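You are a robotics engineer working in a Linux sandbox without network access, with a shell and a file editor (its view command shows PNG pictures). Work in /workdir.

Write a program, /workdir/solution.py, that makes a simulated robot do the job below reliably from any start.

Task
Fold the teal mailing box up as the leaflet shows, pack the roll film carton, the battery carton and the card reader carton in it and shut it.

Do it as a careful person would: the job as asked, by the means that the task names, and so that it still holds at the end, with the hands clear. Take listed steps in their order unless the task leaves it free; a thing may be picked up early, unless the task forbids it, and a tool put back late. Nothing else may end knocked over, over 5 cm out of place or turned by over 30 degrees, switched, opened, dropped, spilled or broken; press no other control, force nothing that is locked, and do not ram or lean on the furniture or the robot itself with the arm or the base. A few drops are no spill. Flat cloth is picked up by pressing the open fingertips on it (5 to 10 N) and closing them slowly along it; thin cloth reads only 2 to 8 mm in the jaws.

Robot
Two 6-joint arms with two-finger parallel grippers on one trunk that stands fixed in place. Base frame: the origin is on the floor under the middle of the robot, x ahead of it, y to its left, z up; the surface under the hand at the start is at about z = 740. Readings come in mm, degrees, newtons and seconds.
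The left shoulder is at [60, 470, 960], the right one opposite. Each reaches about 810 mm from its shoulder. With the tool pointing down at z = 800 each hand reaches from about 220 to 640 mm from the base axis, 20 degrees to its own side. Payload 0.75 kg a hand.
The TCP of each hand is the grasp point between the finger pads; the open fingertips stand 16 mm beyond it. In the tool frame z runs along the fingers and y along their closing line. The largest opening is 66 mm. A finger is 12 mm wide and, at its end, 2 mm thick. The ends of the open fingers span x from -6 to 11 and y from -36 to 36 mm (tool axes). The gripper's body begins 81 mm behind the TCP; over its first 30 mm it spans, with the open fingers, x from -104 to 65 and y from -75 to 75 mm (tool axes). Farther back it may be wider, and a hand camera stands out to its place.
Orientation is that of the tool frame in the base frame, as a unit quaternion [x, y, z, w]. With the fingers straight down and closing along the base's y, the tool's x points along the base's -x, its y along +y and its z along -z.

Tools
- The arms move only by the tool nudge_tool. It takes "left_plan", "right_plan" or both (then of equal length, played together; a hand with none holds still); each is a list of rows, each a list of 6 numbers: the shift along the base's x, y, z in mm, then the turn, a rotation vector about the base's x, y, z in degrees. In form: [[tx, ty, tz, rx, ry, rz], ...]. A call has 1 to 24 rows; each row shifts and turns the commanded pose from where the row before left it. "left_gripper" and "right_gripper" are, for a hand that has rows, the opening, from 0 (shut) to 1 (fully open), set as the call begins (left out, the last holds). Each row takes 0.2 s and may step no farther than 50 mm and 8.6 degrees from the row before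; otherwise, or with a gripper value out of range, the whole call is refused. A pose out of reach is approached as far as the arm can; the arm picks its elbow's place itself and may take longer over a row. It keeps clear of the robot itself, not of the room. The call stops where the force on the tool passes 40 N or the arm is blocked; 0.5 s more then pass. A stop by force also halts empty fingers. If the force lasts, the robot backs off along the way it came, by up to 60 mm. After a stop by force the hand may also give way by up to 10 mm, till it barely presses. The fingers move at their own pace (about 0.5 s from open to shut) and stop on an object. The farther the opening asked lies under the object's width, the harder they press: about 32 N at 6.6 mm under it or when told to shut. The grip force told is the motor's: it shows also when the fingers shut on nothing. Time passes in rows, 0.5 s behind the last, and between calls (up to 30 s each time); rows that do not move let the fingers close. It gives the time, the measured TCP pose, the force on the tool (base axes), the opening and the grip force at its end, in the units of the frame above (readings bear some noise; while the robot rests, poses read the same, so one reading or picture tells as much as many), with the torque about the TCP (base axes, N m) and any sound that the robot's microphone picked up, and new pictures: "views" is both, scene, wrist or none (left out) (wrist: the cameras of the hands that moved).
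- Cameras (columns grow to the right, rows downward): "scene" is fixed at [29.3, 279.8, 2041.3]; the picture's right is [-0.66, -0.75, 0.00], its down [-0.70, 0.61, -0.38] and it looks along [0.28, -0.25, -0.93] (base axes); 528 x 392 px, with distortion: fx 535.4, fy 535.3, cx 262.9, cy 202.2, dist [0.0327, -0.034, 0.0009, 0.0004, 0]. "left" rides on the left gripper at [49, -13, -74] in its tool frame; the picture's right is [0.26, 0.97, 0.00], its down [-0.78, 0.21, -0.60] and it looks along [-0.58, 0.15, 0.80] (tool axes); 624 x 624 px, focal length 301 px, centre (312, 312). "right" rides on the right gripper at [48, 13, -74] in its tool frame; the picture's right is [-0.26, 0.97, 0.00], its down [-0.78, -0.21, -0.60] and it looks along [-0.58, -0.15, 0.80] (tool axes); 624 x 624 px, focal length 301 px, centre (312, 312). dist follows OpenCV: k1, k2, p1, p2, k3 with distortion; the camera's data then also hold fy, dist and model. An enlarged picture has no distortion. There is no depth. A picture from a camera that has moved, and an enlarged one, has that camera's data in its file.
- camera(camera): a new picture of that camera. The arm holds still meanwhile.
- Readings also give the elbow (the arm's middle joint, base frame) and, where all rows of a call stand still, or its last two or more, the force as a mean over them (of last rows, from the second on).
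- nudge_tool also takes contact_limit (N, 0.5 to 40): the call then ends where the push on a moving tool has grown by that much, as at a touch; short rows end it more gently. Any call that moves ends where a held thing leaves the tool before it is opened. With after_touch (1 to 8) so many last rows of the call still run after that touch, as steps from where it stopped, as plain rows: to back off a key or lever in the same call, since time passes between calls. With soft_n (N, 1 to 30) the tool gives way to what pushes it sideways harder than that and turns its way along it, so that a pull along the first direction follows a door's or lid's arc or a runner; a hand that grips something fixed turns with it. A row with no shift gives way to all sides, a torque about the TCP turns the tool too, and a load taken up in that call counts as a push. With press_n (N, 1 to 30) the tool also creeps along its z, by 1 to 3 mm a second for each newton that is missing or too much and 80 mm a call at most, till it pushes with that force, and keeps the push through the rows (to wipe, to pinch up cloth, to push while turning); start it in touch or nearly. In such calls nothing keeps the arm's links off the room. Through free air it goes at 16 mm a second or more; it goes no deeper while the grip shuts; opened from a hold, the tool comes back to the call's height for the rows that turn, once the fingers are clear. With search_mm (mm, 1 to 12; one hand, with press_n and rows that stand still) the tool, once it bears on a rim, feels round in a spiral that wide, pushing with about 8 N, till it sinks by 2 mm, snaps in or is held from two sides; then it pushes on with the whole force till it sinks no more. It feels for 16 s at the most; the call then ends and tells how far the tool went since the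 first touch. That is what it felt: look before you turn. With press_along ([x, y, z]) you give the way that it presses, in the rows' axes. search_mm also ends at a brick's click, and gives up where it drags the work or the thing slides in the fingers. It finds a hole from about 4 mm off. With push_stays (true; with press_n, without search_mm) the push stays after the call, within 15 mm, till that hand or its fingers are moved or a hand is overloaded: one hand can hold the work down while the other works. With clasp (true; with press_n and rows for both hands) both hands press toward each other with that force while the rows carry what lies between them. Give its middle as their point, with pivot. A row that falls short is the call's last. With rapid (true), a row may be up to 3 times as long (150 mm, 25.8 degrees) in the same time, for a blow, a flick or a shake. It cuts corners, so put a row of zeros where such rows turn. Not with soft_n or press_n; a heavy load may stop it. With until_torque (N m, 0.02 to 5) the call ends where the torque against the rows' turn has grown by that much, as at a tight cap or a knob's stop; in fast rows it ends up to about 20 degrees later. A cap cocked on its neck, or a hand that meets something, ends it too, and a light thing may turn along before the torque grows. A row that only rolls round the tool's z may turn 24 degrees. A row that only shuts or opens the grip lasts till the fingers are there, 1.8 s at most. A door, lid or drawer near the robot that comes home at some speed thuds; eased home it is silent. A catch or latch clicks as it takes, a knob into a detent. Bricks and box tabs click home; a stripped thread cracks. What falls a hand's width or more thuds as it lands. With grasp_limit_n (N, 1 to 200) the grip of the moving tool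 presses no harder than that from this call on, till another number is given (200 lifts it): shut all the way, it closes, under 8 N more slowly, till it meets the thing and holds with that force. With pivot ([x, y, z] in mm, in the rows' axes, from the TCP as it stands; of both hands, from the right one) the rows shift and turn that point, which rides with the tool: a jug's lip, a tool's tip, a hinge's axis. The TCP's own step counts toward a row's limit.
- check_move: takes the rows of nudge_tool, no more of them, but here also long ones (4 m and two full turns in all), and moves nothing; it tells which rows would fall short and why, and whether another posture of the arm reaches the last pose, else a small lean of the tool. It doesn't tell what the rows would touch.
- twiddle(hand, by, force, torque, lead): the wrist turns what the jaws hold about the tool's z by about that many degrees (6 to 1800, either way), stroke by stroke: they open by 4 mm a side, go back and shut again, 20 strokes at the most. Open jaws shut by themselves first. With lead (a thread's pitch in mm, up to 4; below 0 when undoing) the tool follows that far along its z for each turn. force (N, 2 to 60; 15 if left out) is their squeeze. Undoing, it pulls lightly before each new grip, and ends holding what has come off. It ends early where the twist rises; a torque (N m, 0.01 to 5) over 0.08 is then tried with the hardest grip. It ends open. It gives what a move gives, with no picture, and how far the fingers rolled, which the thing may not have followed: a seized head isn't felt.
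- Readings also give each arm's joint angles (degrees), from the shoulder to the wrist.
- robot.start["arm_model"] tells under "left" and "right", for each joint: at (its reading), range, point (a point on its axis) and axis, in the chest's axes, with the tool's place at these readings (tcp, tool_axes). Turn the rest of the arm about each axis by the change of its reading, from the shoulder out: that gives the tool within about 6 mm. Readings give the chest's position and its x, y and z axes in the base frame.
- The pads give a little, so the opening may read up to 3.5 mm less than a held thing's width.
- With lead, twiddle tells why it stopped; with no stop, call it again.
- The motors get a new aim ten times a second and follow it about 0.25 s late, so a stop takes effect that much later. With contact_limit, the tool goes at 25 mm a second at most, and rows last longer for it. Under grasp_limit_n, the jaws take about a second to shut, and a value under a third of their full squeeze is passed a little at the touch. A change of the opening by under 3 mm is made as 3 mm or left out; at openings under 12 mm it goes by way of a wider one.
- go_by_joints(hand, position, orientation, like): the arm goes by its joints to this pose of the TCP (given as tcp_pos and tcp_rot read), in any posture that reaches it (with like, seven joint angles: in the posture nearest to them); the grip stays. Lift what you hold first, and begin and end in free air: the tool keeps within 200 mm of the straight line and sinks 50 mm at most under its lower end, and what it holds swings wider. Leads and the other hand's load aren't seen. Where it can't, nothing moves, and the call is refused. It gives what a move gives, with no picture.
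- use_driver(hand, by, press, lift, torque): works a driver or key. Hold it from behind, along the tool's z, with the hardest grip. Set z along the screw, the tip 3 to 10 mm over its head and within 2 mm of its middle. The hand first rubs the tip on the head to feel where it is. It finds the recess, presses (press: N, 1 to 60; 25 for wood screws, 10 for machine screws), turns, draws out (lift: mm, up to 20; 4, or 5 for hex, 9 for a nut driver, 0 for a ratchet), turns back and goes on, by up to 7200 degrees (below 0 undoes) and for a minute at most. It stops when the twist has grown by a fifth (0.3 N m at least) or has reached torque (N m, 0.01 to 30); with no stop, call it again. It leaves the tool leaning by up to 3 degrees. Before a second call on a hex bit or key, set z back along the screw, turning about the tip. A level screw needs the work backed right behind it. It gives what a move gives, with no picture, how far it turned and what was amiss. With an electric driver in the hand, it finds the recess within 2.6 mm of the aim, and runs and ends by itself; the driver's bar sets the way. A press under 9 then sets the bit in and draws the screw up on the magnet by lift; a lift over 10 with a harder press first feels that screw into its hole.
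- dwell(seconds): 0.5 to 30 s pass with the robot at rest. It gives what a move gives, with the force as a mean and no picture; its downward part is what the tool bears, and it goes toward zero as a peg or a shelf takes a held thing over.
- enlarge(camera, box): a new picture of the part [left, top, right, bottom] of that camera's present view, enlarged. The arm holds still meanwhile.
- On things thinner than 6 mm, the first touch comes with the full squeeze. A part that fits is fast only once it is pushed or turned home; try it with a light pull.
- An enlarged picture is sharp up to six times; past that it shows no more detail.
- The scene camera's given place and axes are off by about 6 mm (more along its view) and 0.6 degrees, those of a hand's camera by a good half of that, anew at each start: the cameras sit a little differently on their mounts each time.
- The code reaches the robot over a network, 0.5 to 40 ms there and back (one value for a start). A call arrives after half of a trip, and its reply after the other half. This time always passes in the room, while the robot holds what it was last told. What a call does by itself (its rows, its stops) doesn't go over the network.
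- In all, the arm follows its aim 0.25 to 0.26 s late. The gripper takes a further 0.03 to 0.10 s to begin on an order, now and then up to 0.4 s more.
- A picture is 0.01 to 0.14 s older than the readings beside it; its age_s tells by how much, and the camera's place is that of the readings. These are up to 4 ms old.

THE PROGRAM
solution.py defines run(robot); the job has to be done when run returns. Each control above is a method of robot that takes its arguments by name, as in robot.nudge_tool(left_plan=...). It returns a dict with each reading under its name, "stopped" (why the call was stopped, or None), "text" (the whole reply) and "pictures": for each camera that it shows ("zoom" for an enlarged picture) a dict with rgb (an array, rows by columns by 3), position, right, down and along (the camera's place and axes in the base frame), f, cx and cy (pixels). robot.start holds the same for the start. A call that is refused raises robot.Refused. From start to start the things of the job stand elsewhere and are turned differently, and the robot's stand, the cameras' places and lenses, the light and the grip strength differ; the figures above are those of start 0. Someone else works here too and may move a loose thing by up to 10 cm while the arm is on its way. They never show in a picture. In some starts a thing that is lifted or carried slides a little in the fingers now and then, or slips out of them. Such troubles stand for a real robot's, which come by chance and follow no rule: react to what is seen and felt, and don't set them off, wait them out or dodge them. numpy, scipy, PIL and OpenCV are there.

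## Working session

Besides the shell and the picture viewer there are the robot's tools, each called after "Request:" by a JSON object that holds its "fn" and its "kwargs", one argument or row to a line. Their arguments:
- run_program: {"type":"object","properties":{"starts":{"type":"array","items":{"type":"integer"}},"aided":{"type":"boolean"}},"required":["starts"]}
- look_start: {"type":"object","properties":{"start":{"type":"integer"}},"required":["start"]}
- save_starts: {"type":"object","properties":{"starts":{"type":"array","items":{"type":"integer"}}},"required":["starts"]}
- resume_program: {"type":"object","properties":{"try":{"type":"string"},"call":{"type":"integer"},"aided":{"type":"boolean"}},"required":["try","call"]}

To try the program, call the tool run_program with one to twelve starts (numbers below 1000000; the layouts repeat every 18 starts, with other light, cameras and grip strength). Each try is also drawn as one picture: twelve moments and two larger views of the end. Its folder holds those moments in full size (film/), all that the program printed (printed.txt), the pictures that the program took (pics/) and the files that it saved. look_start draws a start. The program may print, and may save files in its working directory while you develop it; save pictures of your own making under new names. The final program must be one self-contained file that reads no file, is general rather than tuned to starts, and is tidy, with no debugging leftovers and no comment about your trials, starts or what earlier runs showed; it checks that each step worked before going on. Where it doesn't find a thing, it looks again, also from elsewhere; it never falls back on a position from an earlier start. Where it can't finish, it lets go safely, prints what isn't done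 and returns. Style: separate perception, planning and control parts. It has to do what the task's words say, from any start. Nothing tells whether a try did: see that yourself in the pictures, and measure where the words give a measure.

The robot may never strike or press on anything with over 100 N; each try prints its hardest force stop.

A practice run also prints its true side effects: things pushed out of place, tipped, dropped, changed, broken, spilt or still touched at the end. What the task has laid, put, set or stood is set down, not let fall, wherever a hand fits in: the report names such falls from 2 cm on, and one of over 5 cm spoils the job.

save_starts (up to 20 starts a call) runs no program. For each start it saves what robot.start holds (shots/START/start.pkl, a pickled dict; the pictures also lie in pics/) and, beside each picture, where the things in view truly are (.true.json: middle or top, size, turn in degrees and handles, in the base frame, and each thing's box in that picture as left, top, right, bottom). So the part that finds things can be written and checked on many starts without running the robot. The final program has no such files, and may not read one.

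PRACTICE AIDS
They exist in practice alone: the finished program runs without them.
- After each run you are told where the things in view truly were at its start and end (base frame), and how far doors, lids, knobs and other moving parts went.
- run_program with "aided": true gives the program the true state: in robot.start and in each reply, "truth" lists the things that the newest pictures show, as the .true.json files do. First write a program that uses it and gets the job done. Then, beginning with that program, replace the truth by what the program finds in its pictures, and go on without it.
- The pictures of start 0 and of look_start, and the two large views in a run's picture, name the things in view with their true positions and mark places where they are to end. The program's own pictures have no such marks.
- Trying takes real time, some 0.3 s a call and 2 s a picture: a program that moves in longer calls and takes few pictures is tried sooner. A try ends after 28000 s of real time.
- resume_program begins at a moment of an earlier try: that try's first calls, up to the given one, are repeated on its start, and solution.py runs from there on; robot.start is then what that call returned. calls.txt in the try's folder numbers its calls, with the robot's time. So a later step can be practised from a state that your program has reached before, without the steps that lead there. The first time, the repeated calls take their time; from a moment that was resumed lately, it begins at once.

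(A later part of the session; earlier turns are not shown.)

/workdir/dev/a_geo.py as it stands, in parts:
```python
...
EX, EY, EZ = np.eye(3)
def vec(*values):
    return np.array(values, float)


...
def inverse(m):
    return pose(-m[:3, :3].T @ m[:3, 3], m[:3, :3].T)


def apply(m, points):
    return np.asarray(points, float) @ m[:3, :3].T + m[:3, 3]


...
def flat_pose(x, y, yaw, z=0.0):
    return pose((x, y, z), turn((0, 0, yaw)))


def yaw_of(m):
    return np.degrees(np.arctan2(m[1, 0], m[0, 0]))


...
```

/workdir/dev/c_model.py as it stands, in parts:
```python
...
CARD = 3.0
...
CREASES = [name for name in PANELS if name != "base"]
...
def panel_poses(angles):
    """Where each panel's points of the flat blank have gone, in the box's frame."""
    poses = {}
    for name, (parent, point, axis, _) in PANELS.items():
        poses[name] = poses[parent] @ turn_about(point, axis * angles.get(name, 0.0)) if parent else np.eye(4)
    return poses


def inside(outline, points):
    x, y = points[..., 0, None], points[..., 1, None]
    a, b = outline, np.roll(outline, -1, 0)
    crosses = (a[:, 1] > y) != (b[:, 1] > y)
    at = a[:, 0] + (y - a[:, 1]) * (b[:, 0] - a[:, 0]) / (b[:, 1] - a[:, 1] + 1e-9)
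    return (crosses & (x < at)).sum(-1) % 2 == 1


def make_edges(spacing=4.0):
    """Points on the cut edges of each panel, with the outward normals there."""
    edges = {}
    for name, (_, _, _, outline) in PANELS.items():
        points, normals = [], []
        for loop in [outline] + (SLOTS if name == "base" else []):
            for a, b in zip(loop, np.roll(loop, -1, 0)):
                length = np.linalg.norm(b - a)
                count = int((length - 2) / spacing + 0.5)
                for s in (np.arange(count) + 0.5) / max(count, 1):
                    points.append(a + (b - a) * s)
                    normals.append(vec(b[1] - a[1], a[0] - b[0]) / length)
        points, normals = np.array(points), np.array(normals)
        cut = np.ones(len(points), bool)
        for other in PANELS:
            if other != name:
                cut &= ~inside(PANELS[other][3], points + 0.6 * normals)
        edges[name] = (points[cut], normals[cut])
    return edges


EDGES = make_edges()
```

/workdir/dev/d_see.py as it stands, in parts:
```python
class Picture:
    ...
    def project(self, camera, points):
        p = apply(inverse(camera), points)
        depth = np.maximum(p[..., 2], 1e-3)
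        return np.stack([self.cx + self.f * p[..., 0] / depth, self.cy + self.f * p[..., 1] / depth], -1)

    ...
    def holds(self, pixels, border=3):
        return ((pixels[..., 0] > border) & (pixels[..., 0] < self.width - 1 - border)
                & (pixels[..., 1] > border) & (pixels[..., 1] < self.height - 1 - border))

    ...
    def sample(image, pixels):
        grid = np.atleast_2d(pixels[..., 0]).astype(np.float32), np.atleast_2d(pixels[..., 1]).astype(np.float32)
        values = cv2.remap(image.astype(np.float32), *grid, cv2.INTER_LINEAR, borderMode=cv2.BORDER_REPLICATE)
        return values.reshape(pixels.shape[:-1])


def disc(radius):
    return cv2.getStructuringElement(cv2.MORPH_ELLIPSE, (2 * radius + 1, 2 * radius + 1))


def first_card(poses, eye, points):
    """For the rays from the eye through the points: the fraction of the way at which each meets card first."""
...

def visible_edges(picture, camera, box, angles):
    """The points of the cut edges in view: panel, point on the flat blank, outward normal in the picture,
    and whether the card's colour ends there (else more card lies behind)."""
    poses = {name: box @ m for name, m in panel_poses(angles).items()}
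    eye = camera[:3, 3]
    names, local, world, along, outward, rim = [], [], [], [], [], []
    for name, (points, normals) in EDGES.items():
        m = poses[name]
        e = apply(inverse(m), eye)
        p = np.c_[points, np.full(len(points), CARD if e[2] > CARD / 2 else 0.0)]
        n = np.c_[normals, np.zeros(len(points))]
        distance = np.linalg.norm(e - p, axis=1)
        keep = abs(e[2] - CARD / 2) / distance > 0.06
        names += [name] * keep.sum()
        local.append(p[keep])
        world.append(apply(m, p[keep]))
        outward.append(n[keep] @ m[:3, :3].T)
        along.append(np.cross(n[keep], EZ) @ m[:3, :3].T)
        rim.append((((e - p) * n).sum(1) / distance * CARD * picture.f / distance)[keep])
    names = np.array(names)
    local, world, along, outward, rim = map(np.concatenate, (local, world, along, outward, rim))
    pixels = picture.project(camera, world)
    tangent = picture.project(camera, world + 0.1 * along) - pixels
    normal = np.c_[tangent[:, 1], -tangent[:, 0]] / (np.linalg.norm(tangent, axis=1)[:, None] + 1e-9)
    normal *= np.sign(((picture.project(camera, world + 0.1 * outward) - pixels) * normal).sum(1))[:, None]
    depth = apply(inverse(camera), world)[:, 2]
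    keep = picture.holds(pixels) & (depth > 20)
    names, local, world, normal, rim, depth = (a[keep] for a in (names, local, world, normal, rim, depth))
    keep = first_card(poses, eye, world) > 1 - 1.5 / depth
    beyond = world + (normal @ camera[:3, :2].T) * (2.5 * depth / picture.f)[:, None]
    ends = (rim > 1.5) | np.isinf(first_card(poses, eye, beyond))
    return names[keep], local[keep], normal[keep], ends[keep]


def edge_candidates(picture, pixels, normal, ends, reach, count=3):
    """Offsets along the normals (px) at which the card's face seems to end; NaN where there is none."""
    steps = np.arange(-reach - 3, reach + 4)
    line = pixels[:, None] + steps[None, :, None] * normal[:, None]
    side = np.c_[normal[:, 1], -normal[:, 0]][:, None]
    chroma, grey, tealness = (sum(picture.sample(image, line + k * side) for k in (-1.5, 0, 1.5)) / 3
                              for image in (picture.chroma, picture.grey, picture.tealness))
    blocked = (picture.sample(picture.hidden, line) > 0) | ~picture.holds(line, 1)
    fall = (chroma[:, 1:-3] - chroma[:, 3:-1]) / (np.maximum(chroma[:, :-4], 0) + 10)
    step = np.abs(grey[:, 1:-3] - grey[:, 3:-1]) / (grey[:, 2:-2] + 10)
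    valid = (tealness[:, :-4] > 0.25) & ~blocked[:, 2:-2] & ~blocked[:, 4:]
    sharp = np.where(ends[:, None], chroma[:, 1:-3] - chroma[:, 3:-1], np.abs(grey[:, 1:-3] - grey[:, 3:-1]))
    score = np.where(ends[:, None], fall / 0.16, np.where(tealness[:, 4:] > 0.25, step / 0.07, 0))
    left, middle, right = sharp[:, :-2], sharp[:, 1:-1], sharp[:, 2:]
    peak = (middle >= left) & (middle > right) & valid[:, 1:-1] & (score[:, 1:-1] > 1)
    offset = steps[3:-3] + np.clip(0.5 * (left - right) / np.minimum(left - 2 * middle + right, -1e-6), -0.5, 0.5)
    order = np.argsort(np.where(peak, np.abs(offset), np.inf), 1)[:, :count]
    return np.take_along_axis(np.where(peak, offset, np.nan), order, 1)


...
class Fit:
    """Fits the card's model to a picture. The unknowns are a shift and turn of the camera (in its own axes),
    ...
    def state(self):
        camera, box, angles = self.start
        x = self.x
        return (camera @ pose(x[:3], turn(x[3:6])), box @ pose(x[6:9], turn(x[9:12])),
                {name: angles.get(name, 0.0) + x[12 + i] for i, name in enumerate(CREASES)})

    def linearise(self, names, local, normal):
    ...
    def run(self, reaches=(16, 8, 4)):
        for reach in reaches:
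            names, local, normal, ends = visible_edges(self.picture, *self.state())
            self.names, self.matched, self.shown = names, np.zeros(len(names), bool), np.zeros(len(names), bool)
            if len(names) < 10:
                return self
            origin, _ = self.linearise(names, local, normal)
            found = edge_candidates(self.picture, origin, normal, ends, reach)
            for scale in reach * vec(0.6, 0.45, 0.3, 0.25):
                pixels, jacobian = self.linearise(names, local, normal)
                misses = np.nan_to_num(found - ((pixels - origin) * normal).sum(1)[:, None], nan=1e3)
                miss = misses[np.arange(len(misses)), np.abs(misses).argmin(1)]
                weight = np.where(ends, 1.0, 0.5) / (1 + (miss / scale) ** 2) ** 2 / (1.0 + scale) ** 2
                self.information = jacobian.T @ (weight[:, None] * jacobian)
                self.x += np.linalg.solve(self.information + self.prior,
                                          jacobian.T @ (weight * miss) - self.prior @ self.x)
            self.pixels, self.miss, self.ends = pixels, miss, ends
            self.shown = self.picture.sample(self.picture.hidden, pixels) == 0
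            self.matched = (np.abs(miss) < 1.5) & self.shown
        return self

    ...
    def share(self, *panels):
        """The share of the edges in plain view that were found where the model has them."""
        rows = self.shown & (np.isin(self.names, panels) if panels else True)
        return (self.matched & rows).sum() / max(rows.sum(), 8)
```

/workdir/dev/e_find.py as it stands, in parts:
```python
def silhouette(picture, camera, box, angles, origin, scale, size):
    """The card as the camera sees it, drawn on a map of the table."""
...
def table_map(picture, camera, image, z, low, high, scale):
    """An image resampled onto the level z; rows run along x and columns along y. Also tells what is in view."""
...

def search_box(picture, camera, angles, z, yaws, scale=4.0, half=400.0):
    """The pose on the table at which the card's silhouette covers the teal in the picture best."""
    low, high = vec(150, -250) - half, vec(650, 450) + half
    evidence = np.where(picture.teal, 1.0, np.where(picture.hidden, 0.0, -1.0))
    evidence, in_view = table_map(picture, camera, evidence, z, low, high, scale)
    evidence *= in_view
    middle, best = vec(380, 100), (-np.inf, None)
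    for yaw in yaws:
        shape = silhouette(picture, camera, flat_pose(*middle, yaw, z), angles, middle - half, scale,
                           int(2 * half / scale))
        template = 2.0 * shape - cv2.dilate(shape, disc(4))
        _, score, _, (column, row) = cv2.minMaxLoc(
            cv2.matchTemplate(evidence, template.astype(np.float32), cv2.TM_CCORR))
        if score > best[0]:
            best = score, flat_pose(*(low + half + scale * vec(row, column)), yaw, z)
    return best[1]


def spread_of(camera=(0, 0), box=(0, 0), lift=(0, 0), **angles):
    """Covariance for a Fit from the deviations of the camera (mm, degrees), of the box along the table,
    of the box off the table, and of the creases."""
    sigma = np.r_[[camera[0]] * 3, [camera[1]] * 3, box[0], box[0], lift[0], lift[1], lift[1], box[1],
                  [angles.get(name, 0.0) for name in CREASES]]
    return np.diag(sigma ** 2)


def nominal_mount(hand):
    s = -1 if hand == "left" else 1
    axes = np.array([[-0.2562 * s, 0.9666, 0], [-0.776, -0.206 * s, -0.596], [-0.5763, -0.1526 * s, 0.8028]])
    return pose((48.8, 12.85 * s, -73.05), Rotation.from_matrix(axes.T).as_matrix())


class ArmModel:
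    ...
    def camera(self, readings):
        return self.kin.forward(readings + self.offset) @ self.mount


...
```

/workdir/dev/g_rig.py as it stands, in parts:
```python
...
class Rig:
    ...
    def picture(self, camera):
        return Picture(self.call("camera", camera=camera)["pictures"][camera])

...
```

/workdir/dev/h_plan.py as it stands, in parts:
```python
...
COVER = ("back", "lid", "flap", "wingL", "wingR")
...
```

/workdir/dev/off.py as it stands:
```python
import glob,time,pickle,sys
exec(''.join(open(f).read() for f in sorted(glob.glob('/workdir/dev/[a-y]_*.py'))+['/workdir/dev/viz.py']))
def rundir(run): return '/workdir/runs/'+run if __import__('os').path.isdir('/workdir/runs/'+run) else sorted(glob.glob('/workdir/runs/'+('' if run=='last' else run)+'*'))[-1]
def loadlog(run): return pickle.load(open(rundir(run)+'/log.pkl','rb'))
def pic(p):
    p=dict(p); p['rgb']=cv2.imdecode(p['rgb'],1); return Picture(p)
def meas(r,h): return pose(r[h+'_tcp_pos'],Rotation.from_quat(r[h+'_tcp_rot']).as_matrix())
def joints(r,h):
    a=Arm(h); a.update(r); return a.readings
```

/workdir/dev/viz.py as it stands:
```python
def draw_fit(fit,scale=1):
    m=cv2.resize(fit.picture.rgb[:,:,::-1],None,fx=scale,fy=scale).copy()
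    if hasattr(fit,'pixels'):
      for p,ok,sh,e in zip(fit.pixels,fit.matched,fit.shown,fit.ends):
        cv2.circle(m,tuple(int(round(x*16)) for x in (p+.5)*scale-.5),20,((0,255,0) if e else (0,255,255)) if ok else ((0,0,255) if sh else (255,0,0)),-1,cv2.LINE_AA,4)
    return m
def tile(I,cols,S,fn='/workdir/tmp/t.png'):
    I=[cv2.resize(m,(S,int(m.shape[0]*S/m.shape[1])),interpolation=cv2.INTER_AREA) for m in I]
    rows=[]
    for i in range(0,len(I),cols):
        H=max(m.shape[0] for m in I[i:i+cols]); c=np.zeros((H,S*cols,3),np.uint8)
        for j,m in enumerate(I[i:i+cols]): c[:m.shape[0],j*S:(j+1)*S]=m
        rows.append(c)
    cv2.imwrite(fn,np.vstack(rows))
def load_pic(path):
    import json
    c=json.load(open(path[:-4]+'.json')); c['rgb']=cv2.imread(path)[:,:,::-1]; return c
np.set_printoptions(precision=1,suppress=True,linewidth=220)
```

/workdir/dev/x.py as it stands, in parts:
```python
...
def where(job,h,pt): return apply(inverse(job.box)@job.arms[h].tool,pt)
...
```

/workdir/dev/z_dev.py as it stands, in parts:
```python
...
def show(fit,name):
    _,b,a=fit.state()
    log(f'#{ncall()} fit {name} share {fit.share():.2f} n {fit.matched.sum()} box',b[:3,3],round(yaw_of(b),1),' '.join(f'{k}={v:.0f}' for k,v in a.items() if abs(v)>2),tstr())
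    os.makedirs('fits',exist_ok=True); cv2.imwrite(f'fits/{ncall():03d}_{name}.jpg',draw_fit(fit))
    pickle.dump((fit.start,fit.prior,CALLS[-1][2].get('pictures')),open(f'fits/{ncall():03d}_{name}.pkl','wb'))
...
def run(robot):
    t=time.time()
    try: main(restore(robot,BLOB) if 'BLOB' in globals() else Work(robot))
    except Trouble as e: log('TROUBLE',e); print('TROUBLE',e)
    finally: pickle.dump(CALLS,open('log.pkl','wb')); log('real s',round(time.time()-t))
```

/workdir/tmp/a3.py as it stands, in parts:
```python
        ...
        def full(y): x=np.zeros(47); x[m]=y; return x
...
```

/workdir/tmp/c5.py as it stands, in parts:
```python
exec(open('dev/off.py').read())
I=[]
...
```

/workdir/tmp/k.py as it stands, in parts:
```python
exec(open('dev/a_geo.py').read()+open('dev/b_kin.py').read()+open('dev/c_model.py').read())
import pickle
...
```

View /workdir/tmp/t.png

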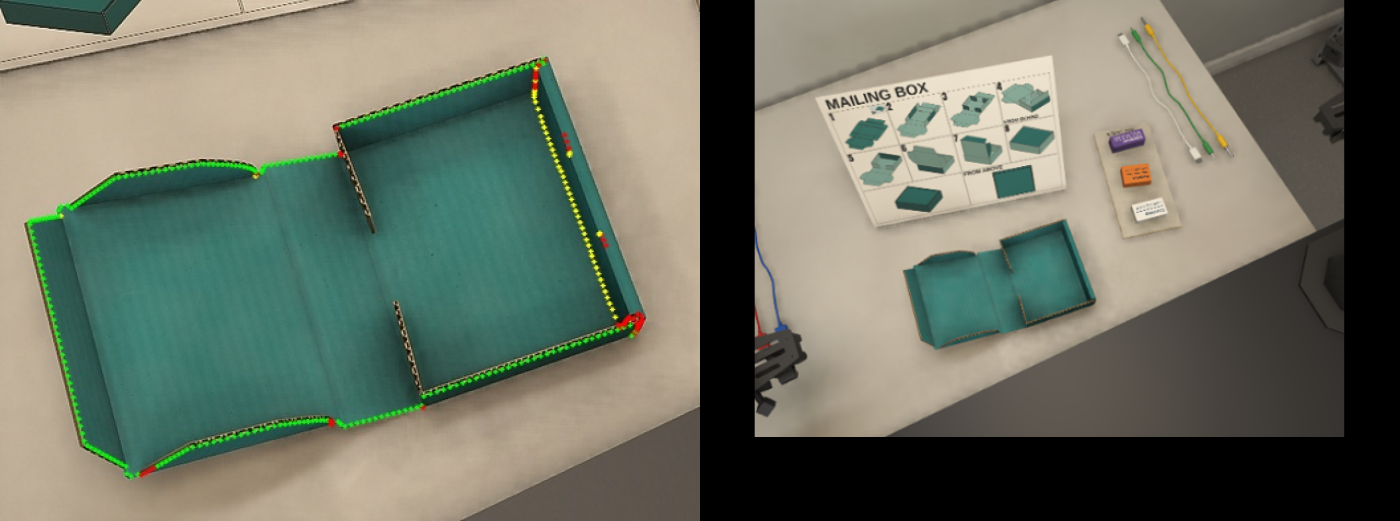

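```bash
cd /workdir; mkdir -p old; cp -r dev old/dev_ctx7; mkdir -p dev/attic; mv dev/e[1-5].py dev/lib0.py dev/lib1.py dev/m2.py dev/attic/
python3 - <<'E'
import re
p='dev/c_model.py'; s=open(p).read()
s=s.replace('"""Points on the cut edges of each panel, with the outward normals there."""','"""Points on the edges of each panel, the outward normals there, and whether the edge is cut or a crease."""')
s=s.replace("edges[name] = (points[cut], normals[cut])","edges[name] = (points, normals, cut)")
open(p,'w').write(s)
p='dev/d_see.py'; s=open(p).read()
a=s.index('def visible_edges'); b=s.index('def edge_candidates')
s=s[:a]+'''def visible_edges(picture, camera, box, angles):
    """The points of the card's edges in view: panel, point on the flat blank, pixel, outward normal in the picture,
    whether the card's colour ends there, and whether that is the outline of all the card. A crease counts as
    an edge only on that outline."""
    poses = {name: box @ m for name, m in panel_poses(angles).items()}
    eye, parts = camera[:3, 3], []
    for name, (points, normals, cut) in EDGES.items():
        m = poses[name]
        e = apply(inverse(m), eye)
        p = np.c_[points, np.full(len(points), CARD if e[2] > CARD / 2 else 0.0)]
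        n = np.c_[normals, np.zeros(len(points))]
        distance = np.linalg.norm(e - p, axis=1)
        rim = ((e - p) * n).sum(1) / distance * CARD * picture.f / distance
        keep = abs(e[2] - CARD / 2) / distance > 0.06
        parts.append([a[keep] for a in (np.full(len(p), name), p, apply(m, p), n @ m[:3, :3].T,
                                        np.cross(n, EZ) @ m[:3, :3].T, rim, cut)])
    names, local, world, outward, along, rim, cut = map(np.concatenate, zip(*parts))
    pixels = picture.project(camera, world)
    tangent = picture.project(camera, world + 0.1 * along) - pixels
    normal = np.c_[tangent[:, 1], -tangent[:, 0]] / (np.linalg.norm(tangent, axis=1)[:, None] + 1e-9)
    normal *= np.sign(((picture.project(camera, world + 0.1 * outward) - pixels) * normal).sum(1))[:, None]
    depth = np.maximum(apply(inverse(camera), world)[:, 2], 1.0)
    sideways = (normal @ camera[:3, :2].T) * (depth / picture.f)[:, None]
    alone, outline = (np.isinf(first_card(poses, eye, world + gap * sideways)) for gap in (2.5, 8))
    outline &= alone
    keep = picture.holds(pixels) & (depth > 20) & (cut | outline) & (first_card(poses, eye, world) > 1 - 1.5 / depth)
    return [a[keep] for a in (names, local, pixels, normal, alone | (rim > 1.5), outline)]


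def astray(picture, camera, box, angles):
    """The share of the card's outline along which the picture shows no card inside or more card outside."""
    _, _, pixels, normal, _, outline = visible_edges(picture, camera, box, angles)
    if outline.sum() < 20:
        return 1.0
    inner, outer = (pixels[outline] + gap * normal[outline] for gap in (-7, 7))
    shown = picture.sample(picture.hidden, inner) == 0
    wrong = (picture.sample(picture.teal, inner) < 0.5) & shown | (picture.sample(picture.teal, outer) > 0.5)
    return wrong.sum() / max((shown | wrong).sum(), 40)


'''+s[b:]
s=s.replace('''            names, local, normal, ends = visible_edges(self.picture, *self.state())
''','''            names, local, origin, normal, ends, _ = visible_edges(self.picture, *self.state())
''').replace('''            origin, _ = self.linearise(names, local, normal)
''','')
s=s.replace('''        return (self.matched & rows).sum() / max(rows.sum(), 8)
''','''        return (self.matched & rows).sum() / max(rows.sum(), 8)

    def score(self, *panels):
        """How many more points of the edges in plain view were found than missed."""
        rows = self.shown & (np.isin(self.names, panels) if panels else True)
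        return 2 * (self.matched & rows).sum() - rows.sum()
''')
open(p,'w').write(s)
E
ls runs/*/fits/*scene.pkl | wc -l; ls runs/*/fits/*scene.pkl | tr '\n' ' '; grep -h "fit scene" runs/0{18,23,35,38,44,45,46,47,48,49}_start5/log.txt | cut -c1-260
```

```text
59
runs/007_start5/fits/049_scene.pkl runs/007_start5/fits/051_scene.pkl runs/007_start5/fits/054_scene.pkl runs/007_start5/fits/056_scene.pkl runs/007_start5/fits/059_scene.pkl runs/007_start5/fits/061_scene.pkl runs/007_start5/fits/064_scene.pkl runs/008_start5/fits/030_scene.pkl runs/009_start5/fits/033_scene.pkl runs/010_start5/fits/037_scene.pkl runs/011_start5/fits/037_scene.pkl runs/011_start5/fits/048_scene.pkl runs/011_start5/fits/060_scene.pkl runs/012_start5/fits/095_scene.pkl runs/013_start5/fits/026_scene.pkl runs/013_start5/fits/035_scene.pkl runs/013_start5/fits/045_scene.pkl runs/013_start5/fits/053_scene.pkl runs/013_start5/fits/060_scene.pkl runs/016_start5/fits/071_scene.pkl runs/016_start5/fits/079_scene.pkl runs/016_start5/fits/086_scene.pkl runs/016_start5/fits/094_scene.pkl runs/016_start5/fits/102_scene.pkl runs/018_start5/fits/103_scene.pkl runs/018_start5/fits/132_scene.pkl runs/020_start5/fits/147_scene.pkl runs/021_start5/fits/148_scene.pkl runs/022_start5/fits/150_scene.pkl runs/022_start5/fits/161_scene.pkl runs/022_start5/fits/180_scene.pkl runs/023_start5/fits/144_scene.pkl runs/023_start5/fits/151_scene.pkl runs/025_start5/fits/180_scene.pkl runs/026_start5/fits/184_scene.pkl runs/033_start5/fits/193_scene.pkl runs/035_start5/fits/169_scene.pkl runs/038_start5/fits/219_scene.pkl runs/040_start5/fits/226_scene.pkl runs/043_start5/fits/258_scene.pkl runs/043_start5/fits/260_scene.pkl runs/044_start5/fits/260_scene.pkl runs/044_start5/fits/262_scene.pkl runs/045_start5/fits/272_scene.pkl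 runs/045_start5/fits/293_scene.pkl runs/045_start5/fits/305_scene.pkl runs/045_start5/fits/324_scene.pkl runs/046_start5/fits/320_scene.pkl runs/046_start5/fits/339_scene.pkl runs/047_start5/fits/372_scene.pkl runs/048_start5/fits/365_scene.pkl runs/049_start5/fits/371_scene.pkl runs/049_start5/fits/373_scene.pkl runs/050_start1/fits/020_scene.pkl runs/050_start10/fits/020_scene.pkl runs/050_start12/fits/021_scene.pkl runs/050_start15/fits/020_scene.pkl runs/050_start4/fits/021_scene.pkl runs/050_start7/fits/021_scene.pkl #103 fit scene share 0.93 n 347 box [319.3 169.8 739.5] 0.7 sideL=69 earFL=73 earBL=72 sideR=68 TRUE [316.0, 166.0, 742.0]0.0/0 earFL=72 earBL=72 sideL=69 sideR=68
#132 fit scene share 0.90 n 458 box [319.  170.8 739.4] 0.8 sideL=69 earFL=73 earBL=72 sideR=70 earFR=73 earBR=73 TRUE [316.0, 167.0, 742.0]0.0/0 earBL=72 earBR=74
#144 fit scene share 0.89 n 310 box [319.  171.1 739.4] 0.8 front=22 top=11 sideL=69 earFL=73 earBL=72 sideR=70 earFR=73 earBR=74 TRUE [316.0, 167.0, 741.0]0.0/0 front=22 earFL=72 sideL=69 top=11
#151 fit scene share 0.91 n 291 box [309.1 112.2 739.5] -5.6 front=21 top=11 sideL=69 earFL=73 earBL=72 sideR=69 earFR=73 earBR=74 TRUE [306.0, 108.0, 742.0]-6.0/0 front=20 earFL=72 sideL=68 top=11
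#169 fit scene share 0.93 n 355 box [310.  112.9 739.5] -5.5 front=7 top=9 inner=44 sideL=68 earFL=72 earBL=72 sideR=69 earFR=73 earBR=74 TRUE [307.0, 109.0, 742.0]-6.0/0 front=8 inner=38 top=14
#219 fit scene share 0.82 n 304 box [309.5 110.6 739.5] -6.3 front=90 top=90 inner=90 sideL=89 earFL=90 earBL=71 sideR=89 earFR=90 earBR=73 TRUE [306.0, 107.0, 742.0]-7.0/0 
#260 fit scene share 0.63 n 163 box [303.4  34.6 739.5] 1.1 front=90 top=90 inner=90 sideL=88 earFL=90 earBL=71 sideR=89 wingR=92 earFR=90 earBR=73 TRUE [300.0, 31.0, 742.0]1.0/0 wingR=92
#262 fit scene share 0.65 n 170 box [303.6  34.5 739.5] 1.1 front=90 top=90 inner=90 sideL=88 earFL=90 earBL=70 sideR=89 wingR=92 earFR=90 earBR=73 TRUE [300.0, 31.0, 742.0]1.0/0 wingR=92
#272 fit scene share 0.85 n 326 box [345.9  60.5 739.5] -19.7 front=89 top=90 inner=90 sideL=89 earFL=89 earBL=70 sideR=89 wingR=92 earFR=89 earBR=73 TRUE [342.0, 57.0, 742.0]-20.0/0 wingR=92
#293 fit scene share 0.79 n 312 box [333.   45.5 739.5] -1.2 front=89 top=90 inner=90 sideL=89 wingL=91 earFL=89 earBL=70 sideR=89 wingR=92 earFR=89 earBR=73 TRUE [329.0, 42.0, 742.0]-2.0/0 wingL=90 wingR=92
#305 fit scene share 0.80 n 315 box [333.4  46.8 739.5] -1.2 front=89 top=90 inner=90 flap=53 sideL=89 wingL=90 earFL=90 earBL=70 sideR=89 wingR=92 earFR=89 earBR=73 TRUE [330.0, 43.0, 742.0]-2.0/0 wingL=90 flap=53 wingR=92
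#324 fit scene share 0.79 n 298 box [332.5  49.2 739.4] -0.9 front=89 top=90 inner=90 back=8 lid=22 flap=47 sideL=89 wingL=90 earFL=90 earBL=70 sideR=88 wingR=93 earFR=89 earBR=74 TRUE [329.0, 45.0, 741.0]-1.0/0 wingL=90 lid=30 flap=43 wingR=92
#320 fit scene share 0.79 n 268 box [339.   43.2 739.5] -5.6 front=89 top=90 inner=90 flap=53 sideL=88 wingL=90 earFL=90 earBL=90 sideR=89 wingR=92 earFR=90 earBR=90 TRUE [335.0, 39.0, 741.0]-6.0/0 wingL=90 flap=53 wingR=92
#339 fit scene share 0.83 n 283 box [339.   43.8 739.5] -5.5 front=89 top=90 inner=90 back=26 flap=50 sideL=89 wingL=90 earFL=90 earBL=90 sideR=89 wingR=92 earFR=90 earBR=90 TRUE [335.0, 39.0, 741.0]-6.0/0 wingL=90 flap=49 wingR=92
#372 fit scene share 0.36 n 57 box [344.5  39.  739.5] -7.6 front=89 top=90 inner=90 back=95 lid=80 flap=100 sideL=89 wingL=90 earFL=90 earBL=90 sideR=88 wingR=92 earFR=90 earBR=90 TRUE [337.0, 7.0, 741.0]-8.0/0 wingL=90 lid=45 flap=49
#365 fit scene share 0.34 n 51 box [339.2  43.6 739.5] -6.9 front=89 top=90 inner=90 back=91 lid=84 flap=100 sideL=89 wingL=90 earFL=90 earBL=90 sideR=89 wingR=92 earFR=90 earBR=90 TRUE [330.0, 1.0, 741.0]-7.0/0 wingL=90 lid=28 flap=55
#371 fit scene share 0.52 n 77 box [337.9  39.7 739.5] -6.1 front=89 top=90 inner=90 back=90 lid=87 flap=90 sideL=90 wingL=90 earFL=90 earBL=90 sideR=89 wingR=92 earFR=89 earBR=90 TRUE [334.0, 30.0, 741.0]-7.0/0 
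#373 fit scene share 0.51 n 72 box [337.9  39.9 739.5] -6.1 front=89 top=90 inner=90 back=90 lid=87 flap=90 sideL=90 wingL=90 earFL=89 earBL=90 sideR=89 wingR=92 earFR=89 earBR=90 TRUE [334.0, 30.0, 741.0]-7.0/0 
```

```bash
cd /workdir; python3 - <<'E'
p='dev/e_find.py'; s=open(p).read()
a=s.index('def search_box'); b=s.index('def spread_of')
s=s[:a]+'''def search_box(picture, camera, shapes, z, yaws, scale=4.0, half=340.0):
    """Of several sets of angles, the one with which the card's silhouette covers the teal in the picture best,
    and the card's pose on the table for it."""
    low, high = vec(170, -200) - half, vec(620, 400) + half
    evidence = np.where(picture.teal, 1.0, np.where(picture.hidden, 0.0, -1.0))
    evidence, in_view = table_map(picture, camera, evidence, z, low, high, scale)
    evidence *= in_view
    middle, best = vec(380, 100), (-np.inf,)
    for angles, yaw in product(shapes, yaws):
        shape = silhouette(picture, camera, flat_pose(*middle, yaw, z), angles, middle - half, scale,
                           int(2 * half / scale))
        template = 2.0 * shape - cv2.dilate(shape, disc(2))
        _, score, _, (column, row) = cv2.minMaxLoc(
            cv2.matchTemplate(evidence, template.astype(np.float32), cv2.TM_CCORR))
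        if score > best[0]:
            best = score, angles, flat_pose(*(low + half + scale * vec(row, column)), yaw, z)
    return best[1:]


'''+s[b:]
a=s.index('def nominal_mount')
s=s[:a]+'''LOCKED = dict(front=90.0, top=85.0, inner=95.0, sideL=89.0, sideR=89.0, earFL=90.0, earFR=90.0)
SHUT = dict(back=89.0, lid=90.0, flap=90.0, wingL=90.0, wingR=90.0)
COVER_GUESSES = [dict(back=back, lid=lid) for back in (0, 14, 28, 42, 56, 70, 86) for lid in (0, 16, 32, 48, 64, 80)]
GUESSES = [
    [dict(front=front, top=top, inner=inner) for front, top, inner in
     ((0, 0, 0), (18, 8, 0), (3, 28, 3), (8, 14, 40), (25, 25, 50), (45, 30, 58), (62, 45, 68), (85, 60, 85), (90, 85, 95))],
    *([{name: angle} for angle in (0, 25, 50, 72, 95)] for name in CREASES if name.startswith("side")),
    *([{name: angle} for angle in (0, 22, 45, 68, 92, 115)] for name in CREASES if name.startswith(("ear", "wing", "flap"))),
]


def best_fit(picture, camera, sureness, box, angles, creased, doubtful):
    """Fits the box near a pose and angles. Panels that are doubtful or don't show where they were expected are
    tried at all their likely angles. Only the `creased` ones may be bent; `sureness` is that of the camera."""
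    def fitted(box, angles, slack, loose, reaches):
        spread = spread_of(sureness, slack, (0.3, 0.2), **{name: 15.0 if name in loose else 3.0 for name in creased})
        return Fit(picture, camera, box, angles, spread).run(reaches)

    fit = fitted(box, angles, (10, 4), doubtful, (32, 16, 8, 4))
    for guesses in GUESSES:
        names = set(guesses[0])
        if names & set(doubtful) or names & set(creased) and fit.score(*names) < -8:
            _, box, angles = fit.state()
            rival = max((fitted(box, {**angles, **guess}, (2, 1), names, (16, 8, 4)) for guess in guesses), key=Fit.score)
            if rival.score() > fit.score() + 6:
                fit = rival
    return fit


'''+s[a:]
open(p,'w').write(s)
E
cat > tmp/l1.py <<'E'
exec(open('dev/off.py').read())
def load(p):
    st,prior,pics=pickle.load(open('runs/'+p+'_scene.pkl','rb')); return st,pic(list(pics.values())[0])
def rep(fit):
    c,b,a=fit.state(); return f"share {fit.share():.2f} sc {fit.score()} astray {astray(fit.picture,c,b,a):.2f} box {b[:3,3]} {yaw_of(b):.1f} "+' '.join(f'{k}={v:.0f}' for k,v in a.items() if abs(v)>2)
I=[]
for p,change,doubt in (('013_start5/fits/035',dict(sideR=0),['sideR']),('018_start5/fits/132',dict(earBR=0,sideL=30),['earBR']),('023_start5/fits/144',dict(front=0,top=0),['front','top','inner']),
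   ('035_start5/fits/169',dict(front=20,top=11,inner=0),['front','top','inner']),('033_start5/fits/193',{},['front','top','inner']),('025_start5/fits/180',{},['front','top','inner']),('038_start5/fits/219',dict(front=40,top=30,inner=50),['front','top','inner']),('045_start5/fits/305',dict(flap=0,wingR=50),['flap']),('046_start5/fits/339',{},['back','lid']),
   ('047_start5/fits/372',{},COVER),('048_start5/fits/365',{},COVER),('049_start5/fits/371',{},COVER)):
    (cam,box,an),P=load(p); an={**an,**change}; creased={k for k,v in an.items() if abs(v)>3}|set(doubt)|set(change); t=time.time()
    fit=best_fit(P,cam,(0.1,0.01),box@flat_pose(6,-8,3),an,creased,doubt); print(p,'%.1fs'%(time.time()-t),rep(fit))
    if astray(P,*fit.state())>0.12:
        t=time.time(); an2,box2=search_box(P,cam,[an]+[{**an,'flap':53,**g} for g in COVER_GUESSES],box[2,3],yaw_of(box)+np.arange(-12,13,6)); t1=time.time()
        fit=best_fit(P,cam,(0.1,0.01),box2,an2,creased,doubt); print('   again %.1f %.1fs'%(t1-t,time.time()-t1),rep(fit))
    I.append(draw_fit(fit))
tile(I,4,400)
E
python3 tmp/l1.py; grep -h "fit scene" runs/0{25,33}_start5/log.txt | cut -c1-260
```

```text
013_start5/fits/035 0.6s share 0.96 sc 256 astray 0.00 box [310.3 153.4 739.5] 6.7 
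018_start5/fits/132 1.1s share 0.88 sc 398 astray 0.04 box [319.  170.8 739.4] 0.8 sideL=69 earFL=73 earBL=72 sideR=70 earFR=74 earBR=75
023_start5/fits/144 1.0s share 0.88 sc 276 astray 0.05 box [319.1 171.1 739.4] 0.9 front=19 top=9 inner=8 sideL=69 earFL=73 earBL=72 sideR=70 earFR=73 earBR=74
035_start5/fits/169 1.0s share 0.91 sc 323 astray 0.06 box [309.9 112.8 739.4] -5.6 front=7 top=29 inner=22 sideL=69 earFL=73 earBL=72 sideR=69 earFR=73 earBR=74
033_start5/fits/193 1.4s share 0.88 sc 342 astray 0.03 box [307.4 115.1 739.5] -8.5 front=57 top=35 inner=57 sideL=70 earFL=90 earBL=71 sideR=71 earFR=90 earBR=74
025_start5/fits/180 3.6s share 0.00 sc -369 astray 1.00 box [314.3 103.7 739.5] -2.6 front=85 top=60 inner=85 earFL=89 earBL=92 sideR=95 earFR=89 earBR=115
   again 1.0 0.1s share 0.00 sc 0 astray 1.00 box [ 170.  -112.   739.5] -17.6 front=88 top=87 inner=67 back=86 lid=16 flap=53 sideL=89 earFL=90 earBL=71 sideR=89 earFR=90 earBR=70
038_start5/fits/219 1.5s share 0.80 sc 294 astray 0.20 box [309.8 110.5 739.5] -6.3 front=88 top=95 inner=85 sideL=88 earFL=22 earBL=71 sideR=90 earFR=90 earBR=73
   again 1.0 1.5s share 0.80 sc 294 astray 0.20 box [309.8 110.5 739.5] -6.3 front=88 top=95 inner=85 sideL=88 earFL=22 earBL=71 sideR=90 earFR=90 earBR=73
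045_start5/fits/305 2.1s share 0.75 sc 286 astray 0.26 box [333.9  46.5 739.5] -1.2 front=88 top=94 inner=91 flap=53 sideL=88 wingL=90 earFL=90 earBL=70 sideR=89 wingR=92 earFR=115 earBR=73
   again 0.7 1.8s share 0.83 sc 352 astray 0.25 box [333.9  46.7 739.5] -1.2 front=88 top=91 inner=89 flap=53 sideL=88 wingL=90 earFL=45 earBL=70 sideR=89 wingR=92 earFR=115 earBR=73
046_start5/fits/339 0.8s share 0.81 sc 333 astray 0.21 box [339.5  43.5 739.5] -5.5 front=87 top=91 inner=89 back=25 flap=50 sideL=88 wingL=90 earFL=90 earBL=90 sideR=89 wingR=92 earFR=90 earBR=90
   again 0.8 0.1s share 0.82 sc 323 astray 0.21 box [339.5  43.3 739.5] -5.6 front=88 top=90 inner=90 back=24 flap=51 sideL=88 wingL=90 earFL=90 earBL=90 sideR=89 wingR=92 earFR=90 earBR=90
047_start5/fits/372 1.5s share 0.57 sc 45 astray 0.30 box [345.   35.9 739.5] -7.7 front=58 top=39 inner=66 back=89 lid=87 flap=100 sideL=88 wingL=115 earFL=90 earBL=90 sideR=89 wingR=92 earFR=90 earBR=90
   again 0.7 1.3s share 0.79 sc 284 astray 0.16 box [341.4   9.3 739.5] -7.5 front=89 top=90 inner=89 back=48 lid=46 flap=48 sideL=88 wingL=90 earFL=90 earBL=90 sideR=89 wingR=83 earFR=90 earBR=90
048_start5/fits/365 1.7s share 0.60 sc 72 astray 0.46 box [338.1  29.8 739.5] -6.9 front=59 top=37 inner=65 back=75 lid=100 flap=100 sideL=88 wingL=115 earFL=90 earBL=90 sideR=89 wingR=92 earFR=90 earBR=90
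   again 0.8 2.0s share 0.86 sc 372 astray 0.12 box [335.    4.6 739.5] -6.8 front=87 top=92 inner=89 back=48 lid=28 flap=56 sideL=88 wingL=90 earFL=22 earBL=90 sideR=89 wingR=92 earFR=115 earBR=90
049_start5/fits/371 1.6s share 0.77 sc 214 astray 0.26 box [338.7  37.6 739.5] -6.2 front=84 top=111 inner=95 back=90 lid=88 flap=90 sideL=89 wingL=90 earFL=92 earBL=90 sideR=91 wingR=92 earFR=92 earBR=90
   again 0.7 2.1s share 0.67 sc 118 astray 0.10 box [338.6  36.3 739.5] -6.1 front=85 top=92 inner=90 back=92 lid=85 flap=90 sideL=89 wingL=82 earFL=91 earBL=90 sideR=91 wingR=92 earFR=90 earBR=90
#180 fit scene share 0.00 n 0 box [309.1 112.2 739.5] -5.6 front=88 top=87 inner=67 sideL=89 earFL=89 earBL=71 sideR=89 earFR=89 earBR=70 TRUE [298.0, -427.0, 934.0]-2.0/15 front=89 inner=78 earFL=90 sideL=89 earFR=90 sideR=89 top=86
#193 fit scene share 0.45 n 188 box [307.7 115.1 739.5] -8.5 front=90 top=90 inner=90 sideL=88 earFL=90 earBL=71 sideR=88 earFR=90 earBR=73 TRUE [304.0, 111.0, 741.0]-9.0/0 
```

View /workdir/tmp/t.png

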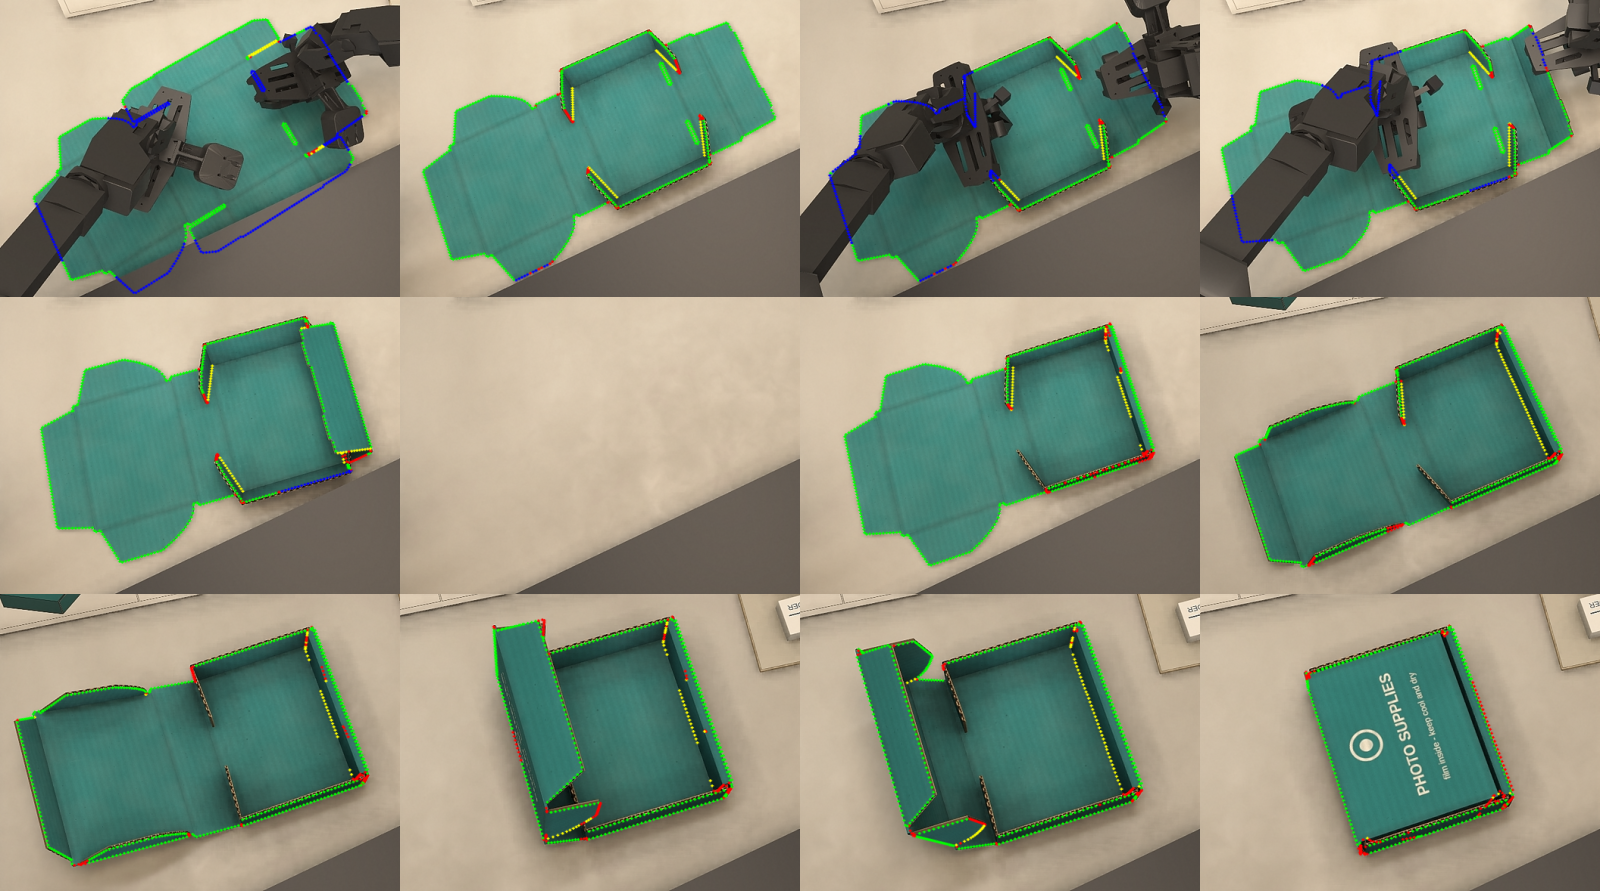

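```bash
cd /workdir; python3 - <<'E'
p='dev/d_see.py'; s=open(p).read()
a=s.index('def astray'); b=s.index('def edge_candidates')
s=s[:a]+'''def astray(picture, camera, box, angles):
    """The share of the card's outline along which the picture shows no card inside or more card outside."""
    _, _, pixels, normal, _, outline = visible_edges(picture, camera, box, angles)
    if outline.sum() < 20:
        return 1.0
    pixels, normal = pixels[outline], normal[outline]
    card = cv2.morphologyEx(picture.teal.astype(np.uint8), cv2.MORPH_CLOSE, disc(4))
    inner, outer = (np.max([picture.sample(card, pixels + gap * normal) for gap in gaps], 0) > 0.5
                    for gaps in ((-4, -8), (8,)))
    shown = picture.sample(picture.hidden, pixels - 8 * normal) == 0
    wrong = shown & ~inner | outer
    return wrong.sum() / max((shown | wrong).sum(), 40)


'''+s[b:]
s=s.replace('''        keep = abs(e[2] - CARD / 2) / distance > 0.06
''','''        keep = (abs(e[2] - CARD / 2) / distance > 0.06) & (name not in covered(angles))
''')
open(p,'w').write(s)
p='dev/c_model.py'; s=open(p).read()
s=s.replace('''def inside(outline''','''LOCKED = dict(front=90.0, top=86.0, inner=94.0, sideL=89.0, sideR=89.0, earFL=90.0, earFR=90.0)
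SHUT = dict(back=89.0, lid=90.0, flap=90.0, wingL=90.0, wingR=90.0)


def is_locked(angles):
    """Whether the inner wall is rolled home over the front ears."""
    return angles.get("front", 0) > 80 and angles["top"] + angles["inner"] > 165


def is_shut(angles):
    return angles.get("back", 0) > 80 and angles["back"] + angles["lid"] > 174


def covered(angles):
    """The panels that lie between others."""
    return ("earFL", "earFR") * int(is_locked(angles)) + ("wingL", "wingR", "flap", "earBL", "earBR") * int(is_shut(angles))


def inside(outline''')
open(p,'w').write(s)
p='dev/e_find.py'; s=open(p).read()
a=s.index('LOCKED = '); b=s.index('COVER_GUESSES')
s=s[:a]+s[b:]
s=s.replace('''        if names & set(doubtful) or names & set(creased) and fit.score(*names) < -8:
            _, box, angles = fit.state()
''','''        _, box, angles = fit.state()
        if names & set(doubtful) - set(covered(angles)) or names & set(creased) and fit.score(*names) < -12:
''')
open(p,'w').write(s)
E
python3 tmp/l1.py | cut -c1-200; python3 - <<'E'
exec(open('tmp/l1.py').read().split('I=[]')[0])
(cam,box,an),P=load('049_start5/fits/371'); an={**an,**LOCKED,**SHUT}
fit=best_fit(P,cam,(0.1,0.01),box,an,['back','lid'],['back','lid']); print(rep(fit))
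tile([cv2.resize(P.rgb[:,::1,::-1],None,fx=2,fy=2)[60:760,200:900],draw_fit(fit,2)[60:760,200:900]],2,750)
E
```

```text
013_start5/fits/035 0.6s share 0.96 sc 256 astray 0.04 box [310.3 153.4 739.5] 6.7 
018_start5/fits/132 1.2s share 0.88 sc 398 astray 0.03 box [319.  170.8 739.4] 0.8 sideL=69 earFL=73 earBL=72 sideR=70 earFR=74 earBR=75
023_start5/fits/144 1.0s share 0.88 sc 276 astray 0.04 box [319.1 171.1 739.4] 0.9 front=19 top=9 inner=8 sideL=69 earFL=73 earBL=72 sideR=70 earFR=73 earBR=74
035_start5/fits/169 0.9s share 0.91 sc 323 astray 0.06 box [309.9 112.8 739.4] -5.6 front=7 top=29 inner=22 sideL=69 earFL=73 earBL=72 sideR=69 earFR=73 earBR=74
033_start5/fits/193 1.4s share 0.88 sc 342 astray 0.02 box [307.4 115.1 739.5] -8.5 front=57 top=35 inner=57 sideL=70 earFL=90 earBL=71 sideR=71 earFR=90 earBR=74
025_start5/fits/180 3.4s share 0.00 sc -369 astray 1.00 box [314.3 103.7 739.5] -2.6 front=85 top=60 inner=85 earFL=89 earBL=92 sideR=95 earFR=89 earBR=115
   again 0.9 0.1s share 0.00 sc 0 astray 1.00 box [ 170.  -112.   739.5] -17.6 front=88 top=87 inner=67 back=86 lid=16 flap=53 sideL=89 earFL=90 earBL=71 sideR=89 earFR=90 earBR=70
038_start5/fits/219 0.9s share 0.81 sc 299 astray 0.06 box [309.8 110.5 739.5] -6.3 front=88 top=94 inner=85 sideL=88 earFL=88 earBL=71 sideR=90 earFR=89 earBR=73
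045_start5/fits/305 1.1s share 0.80 sc 309 astray 0.03 box [333.9  46.5 739.5] -1.2 front=88 top=94 inner=92 flap=53 sideL=88 wingL=90 earFL=89 earBL=70 sideR=89 wingR=92 earFR=89 earBR=73
046_start5/fits/339 0.1s share 0.84 sc 347 astray 0.05 box [339.5  43.6 739.5] -5.5 front=88 top=90 inner=90 back=26 flap=51 sideL=88 wingL=90 earFL=90 earBL=90 sideR=89 wingR=92 earFR=90 earBR=90
047_start5/fits/372 0.7s share 0.58 sc 52 astray 0.31 box [345.1  36.5 739.5] -7.7 front=58 top=37 inner=64 back=90 lid=86 flap=100 sideL=88 wingL=90 earFL=90 earBL=90 sideR=89 wingR=92 earFR=90 earBR
   again 0.9 1.6s share 0.81 sc 306 astray 0.08 box [341.4  10.2 739.4] -7.5 front=88 top=90 inner=90 back=49 lid=45 flap=47 sideL=88 wingL=90 earFL=90 earBL=90 sideR=89 wingR=83 earFR=90 earBR=90
048_start5/fits/365 2.1s share 0.60 sc 72 astray 0.39 box [338.2  30.1 739.5] -6.9 front=58 top=39 inner=65 back=75 lid=100 flap=100 sideL=88 wingL=115 earFL=90 earBL=90 sideR=89 wingR=92 earFR=90 ear
   again 0.9 1.6s share 0.86 sc 375 astray 0.05 box [334.9   4.6 739.5] -6.8 front=87 top=91 inner=89 back=48 lid=28 flap=56 sideL=88 wingL=90 earFL=90 earBL=90 sideR=89 wingR=92 earFR=90 earBR=90
049_start5/fits/371 0.1s share 0.71 sc 159 astray 0.09 box [338.3  33.6 739.5] -6.2 front=88 top=91 inner=90 back=85 lid=93 flap=90 sideL=89 wingL=90 earFL=90 earBL=90 sideR=91 wingR=92 earFR=90 earBR
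share 0.55 sc 35 astray 0.58 box [339.3  45.4 739.4] -6.2 front=90 top=86 inner=94 back=100 lid=77 flap=90 sideL=89 wingL=90 earFL=90 earBL=90 sideR=89 wingR=90 earFR=90 earBR=90
```

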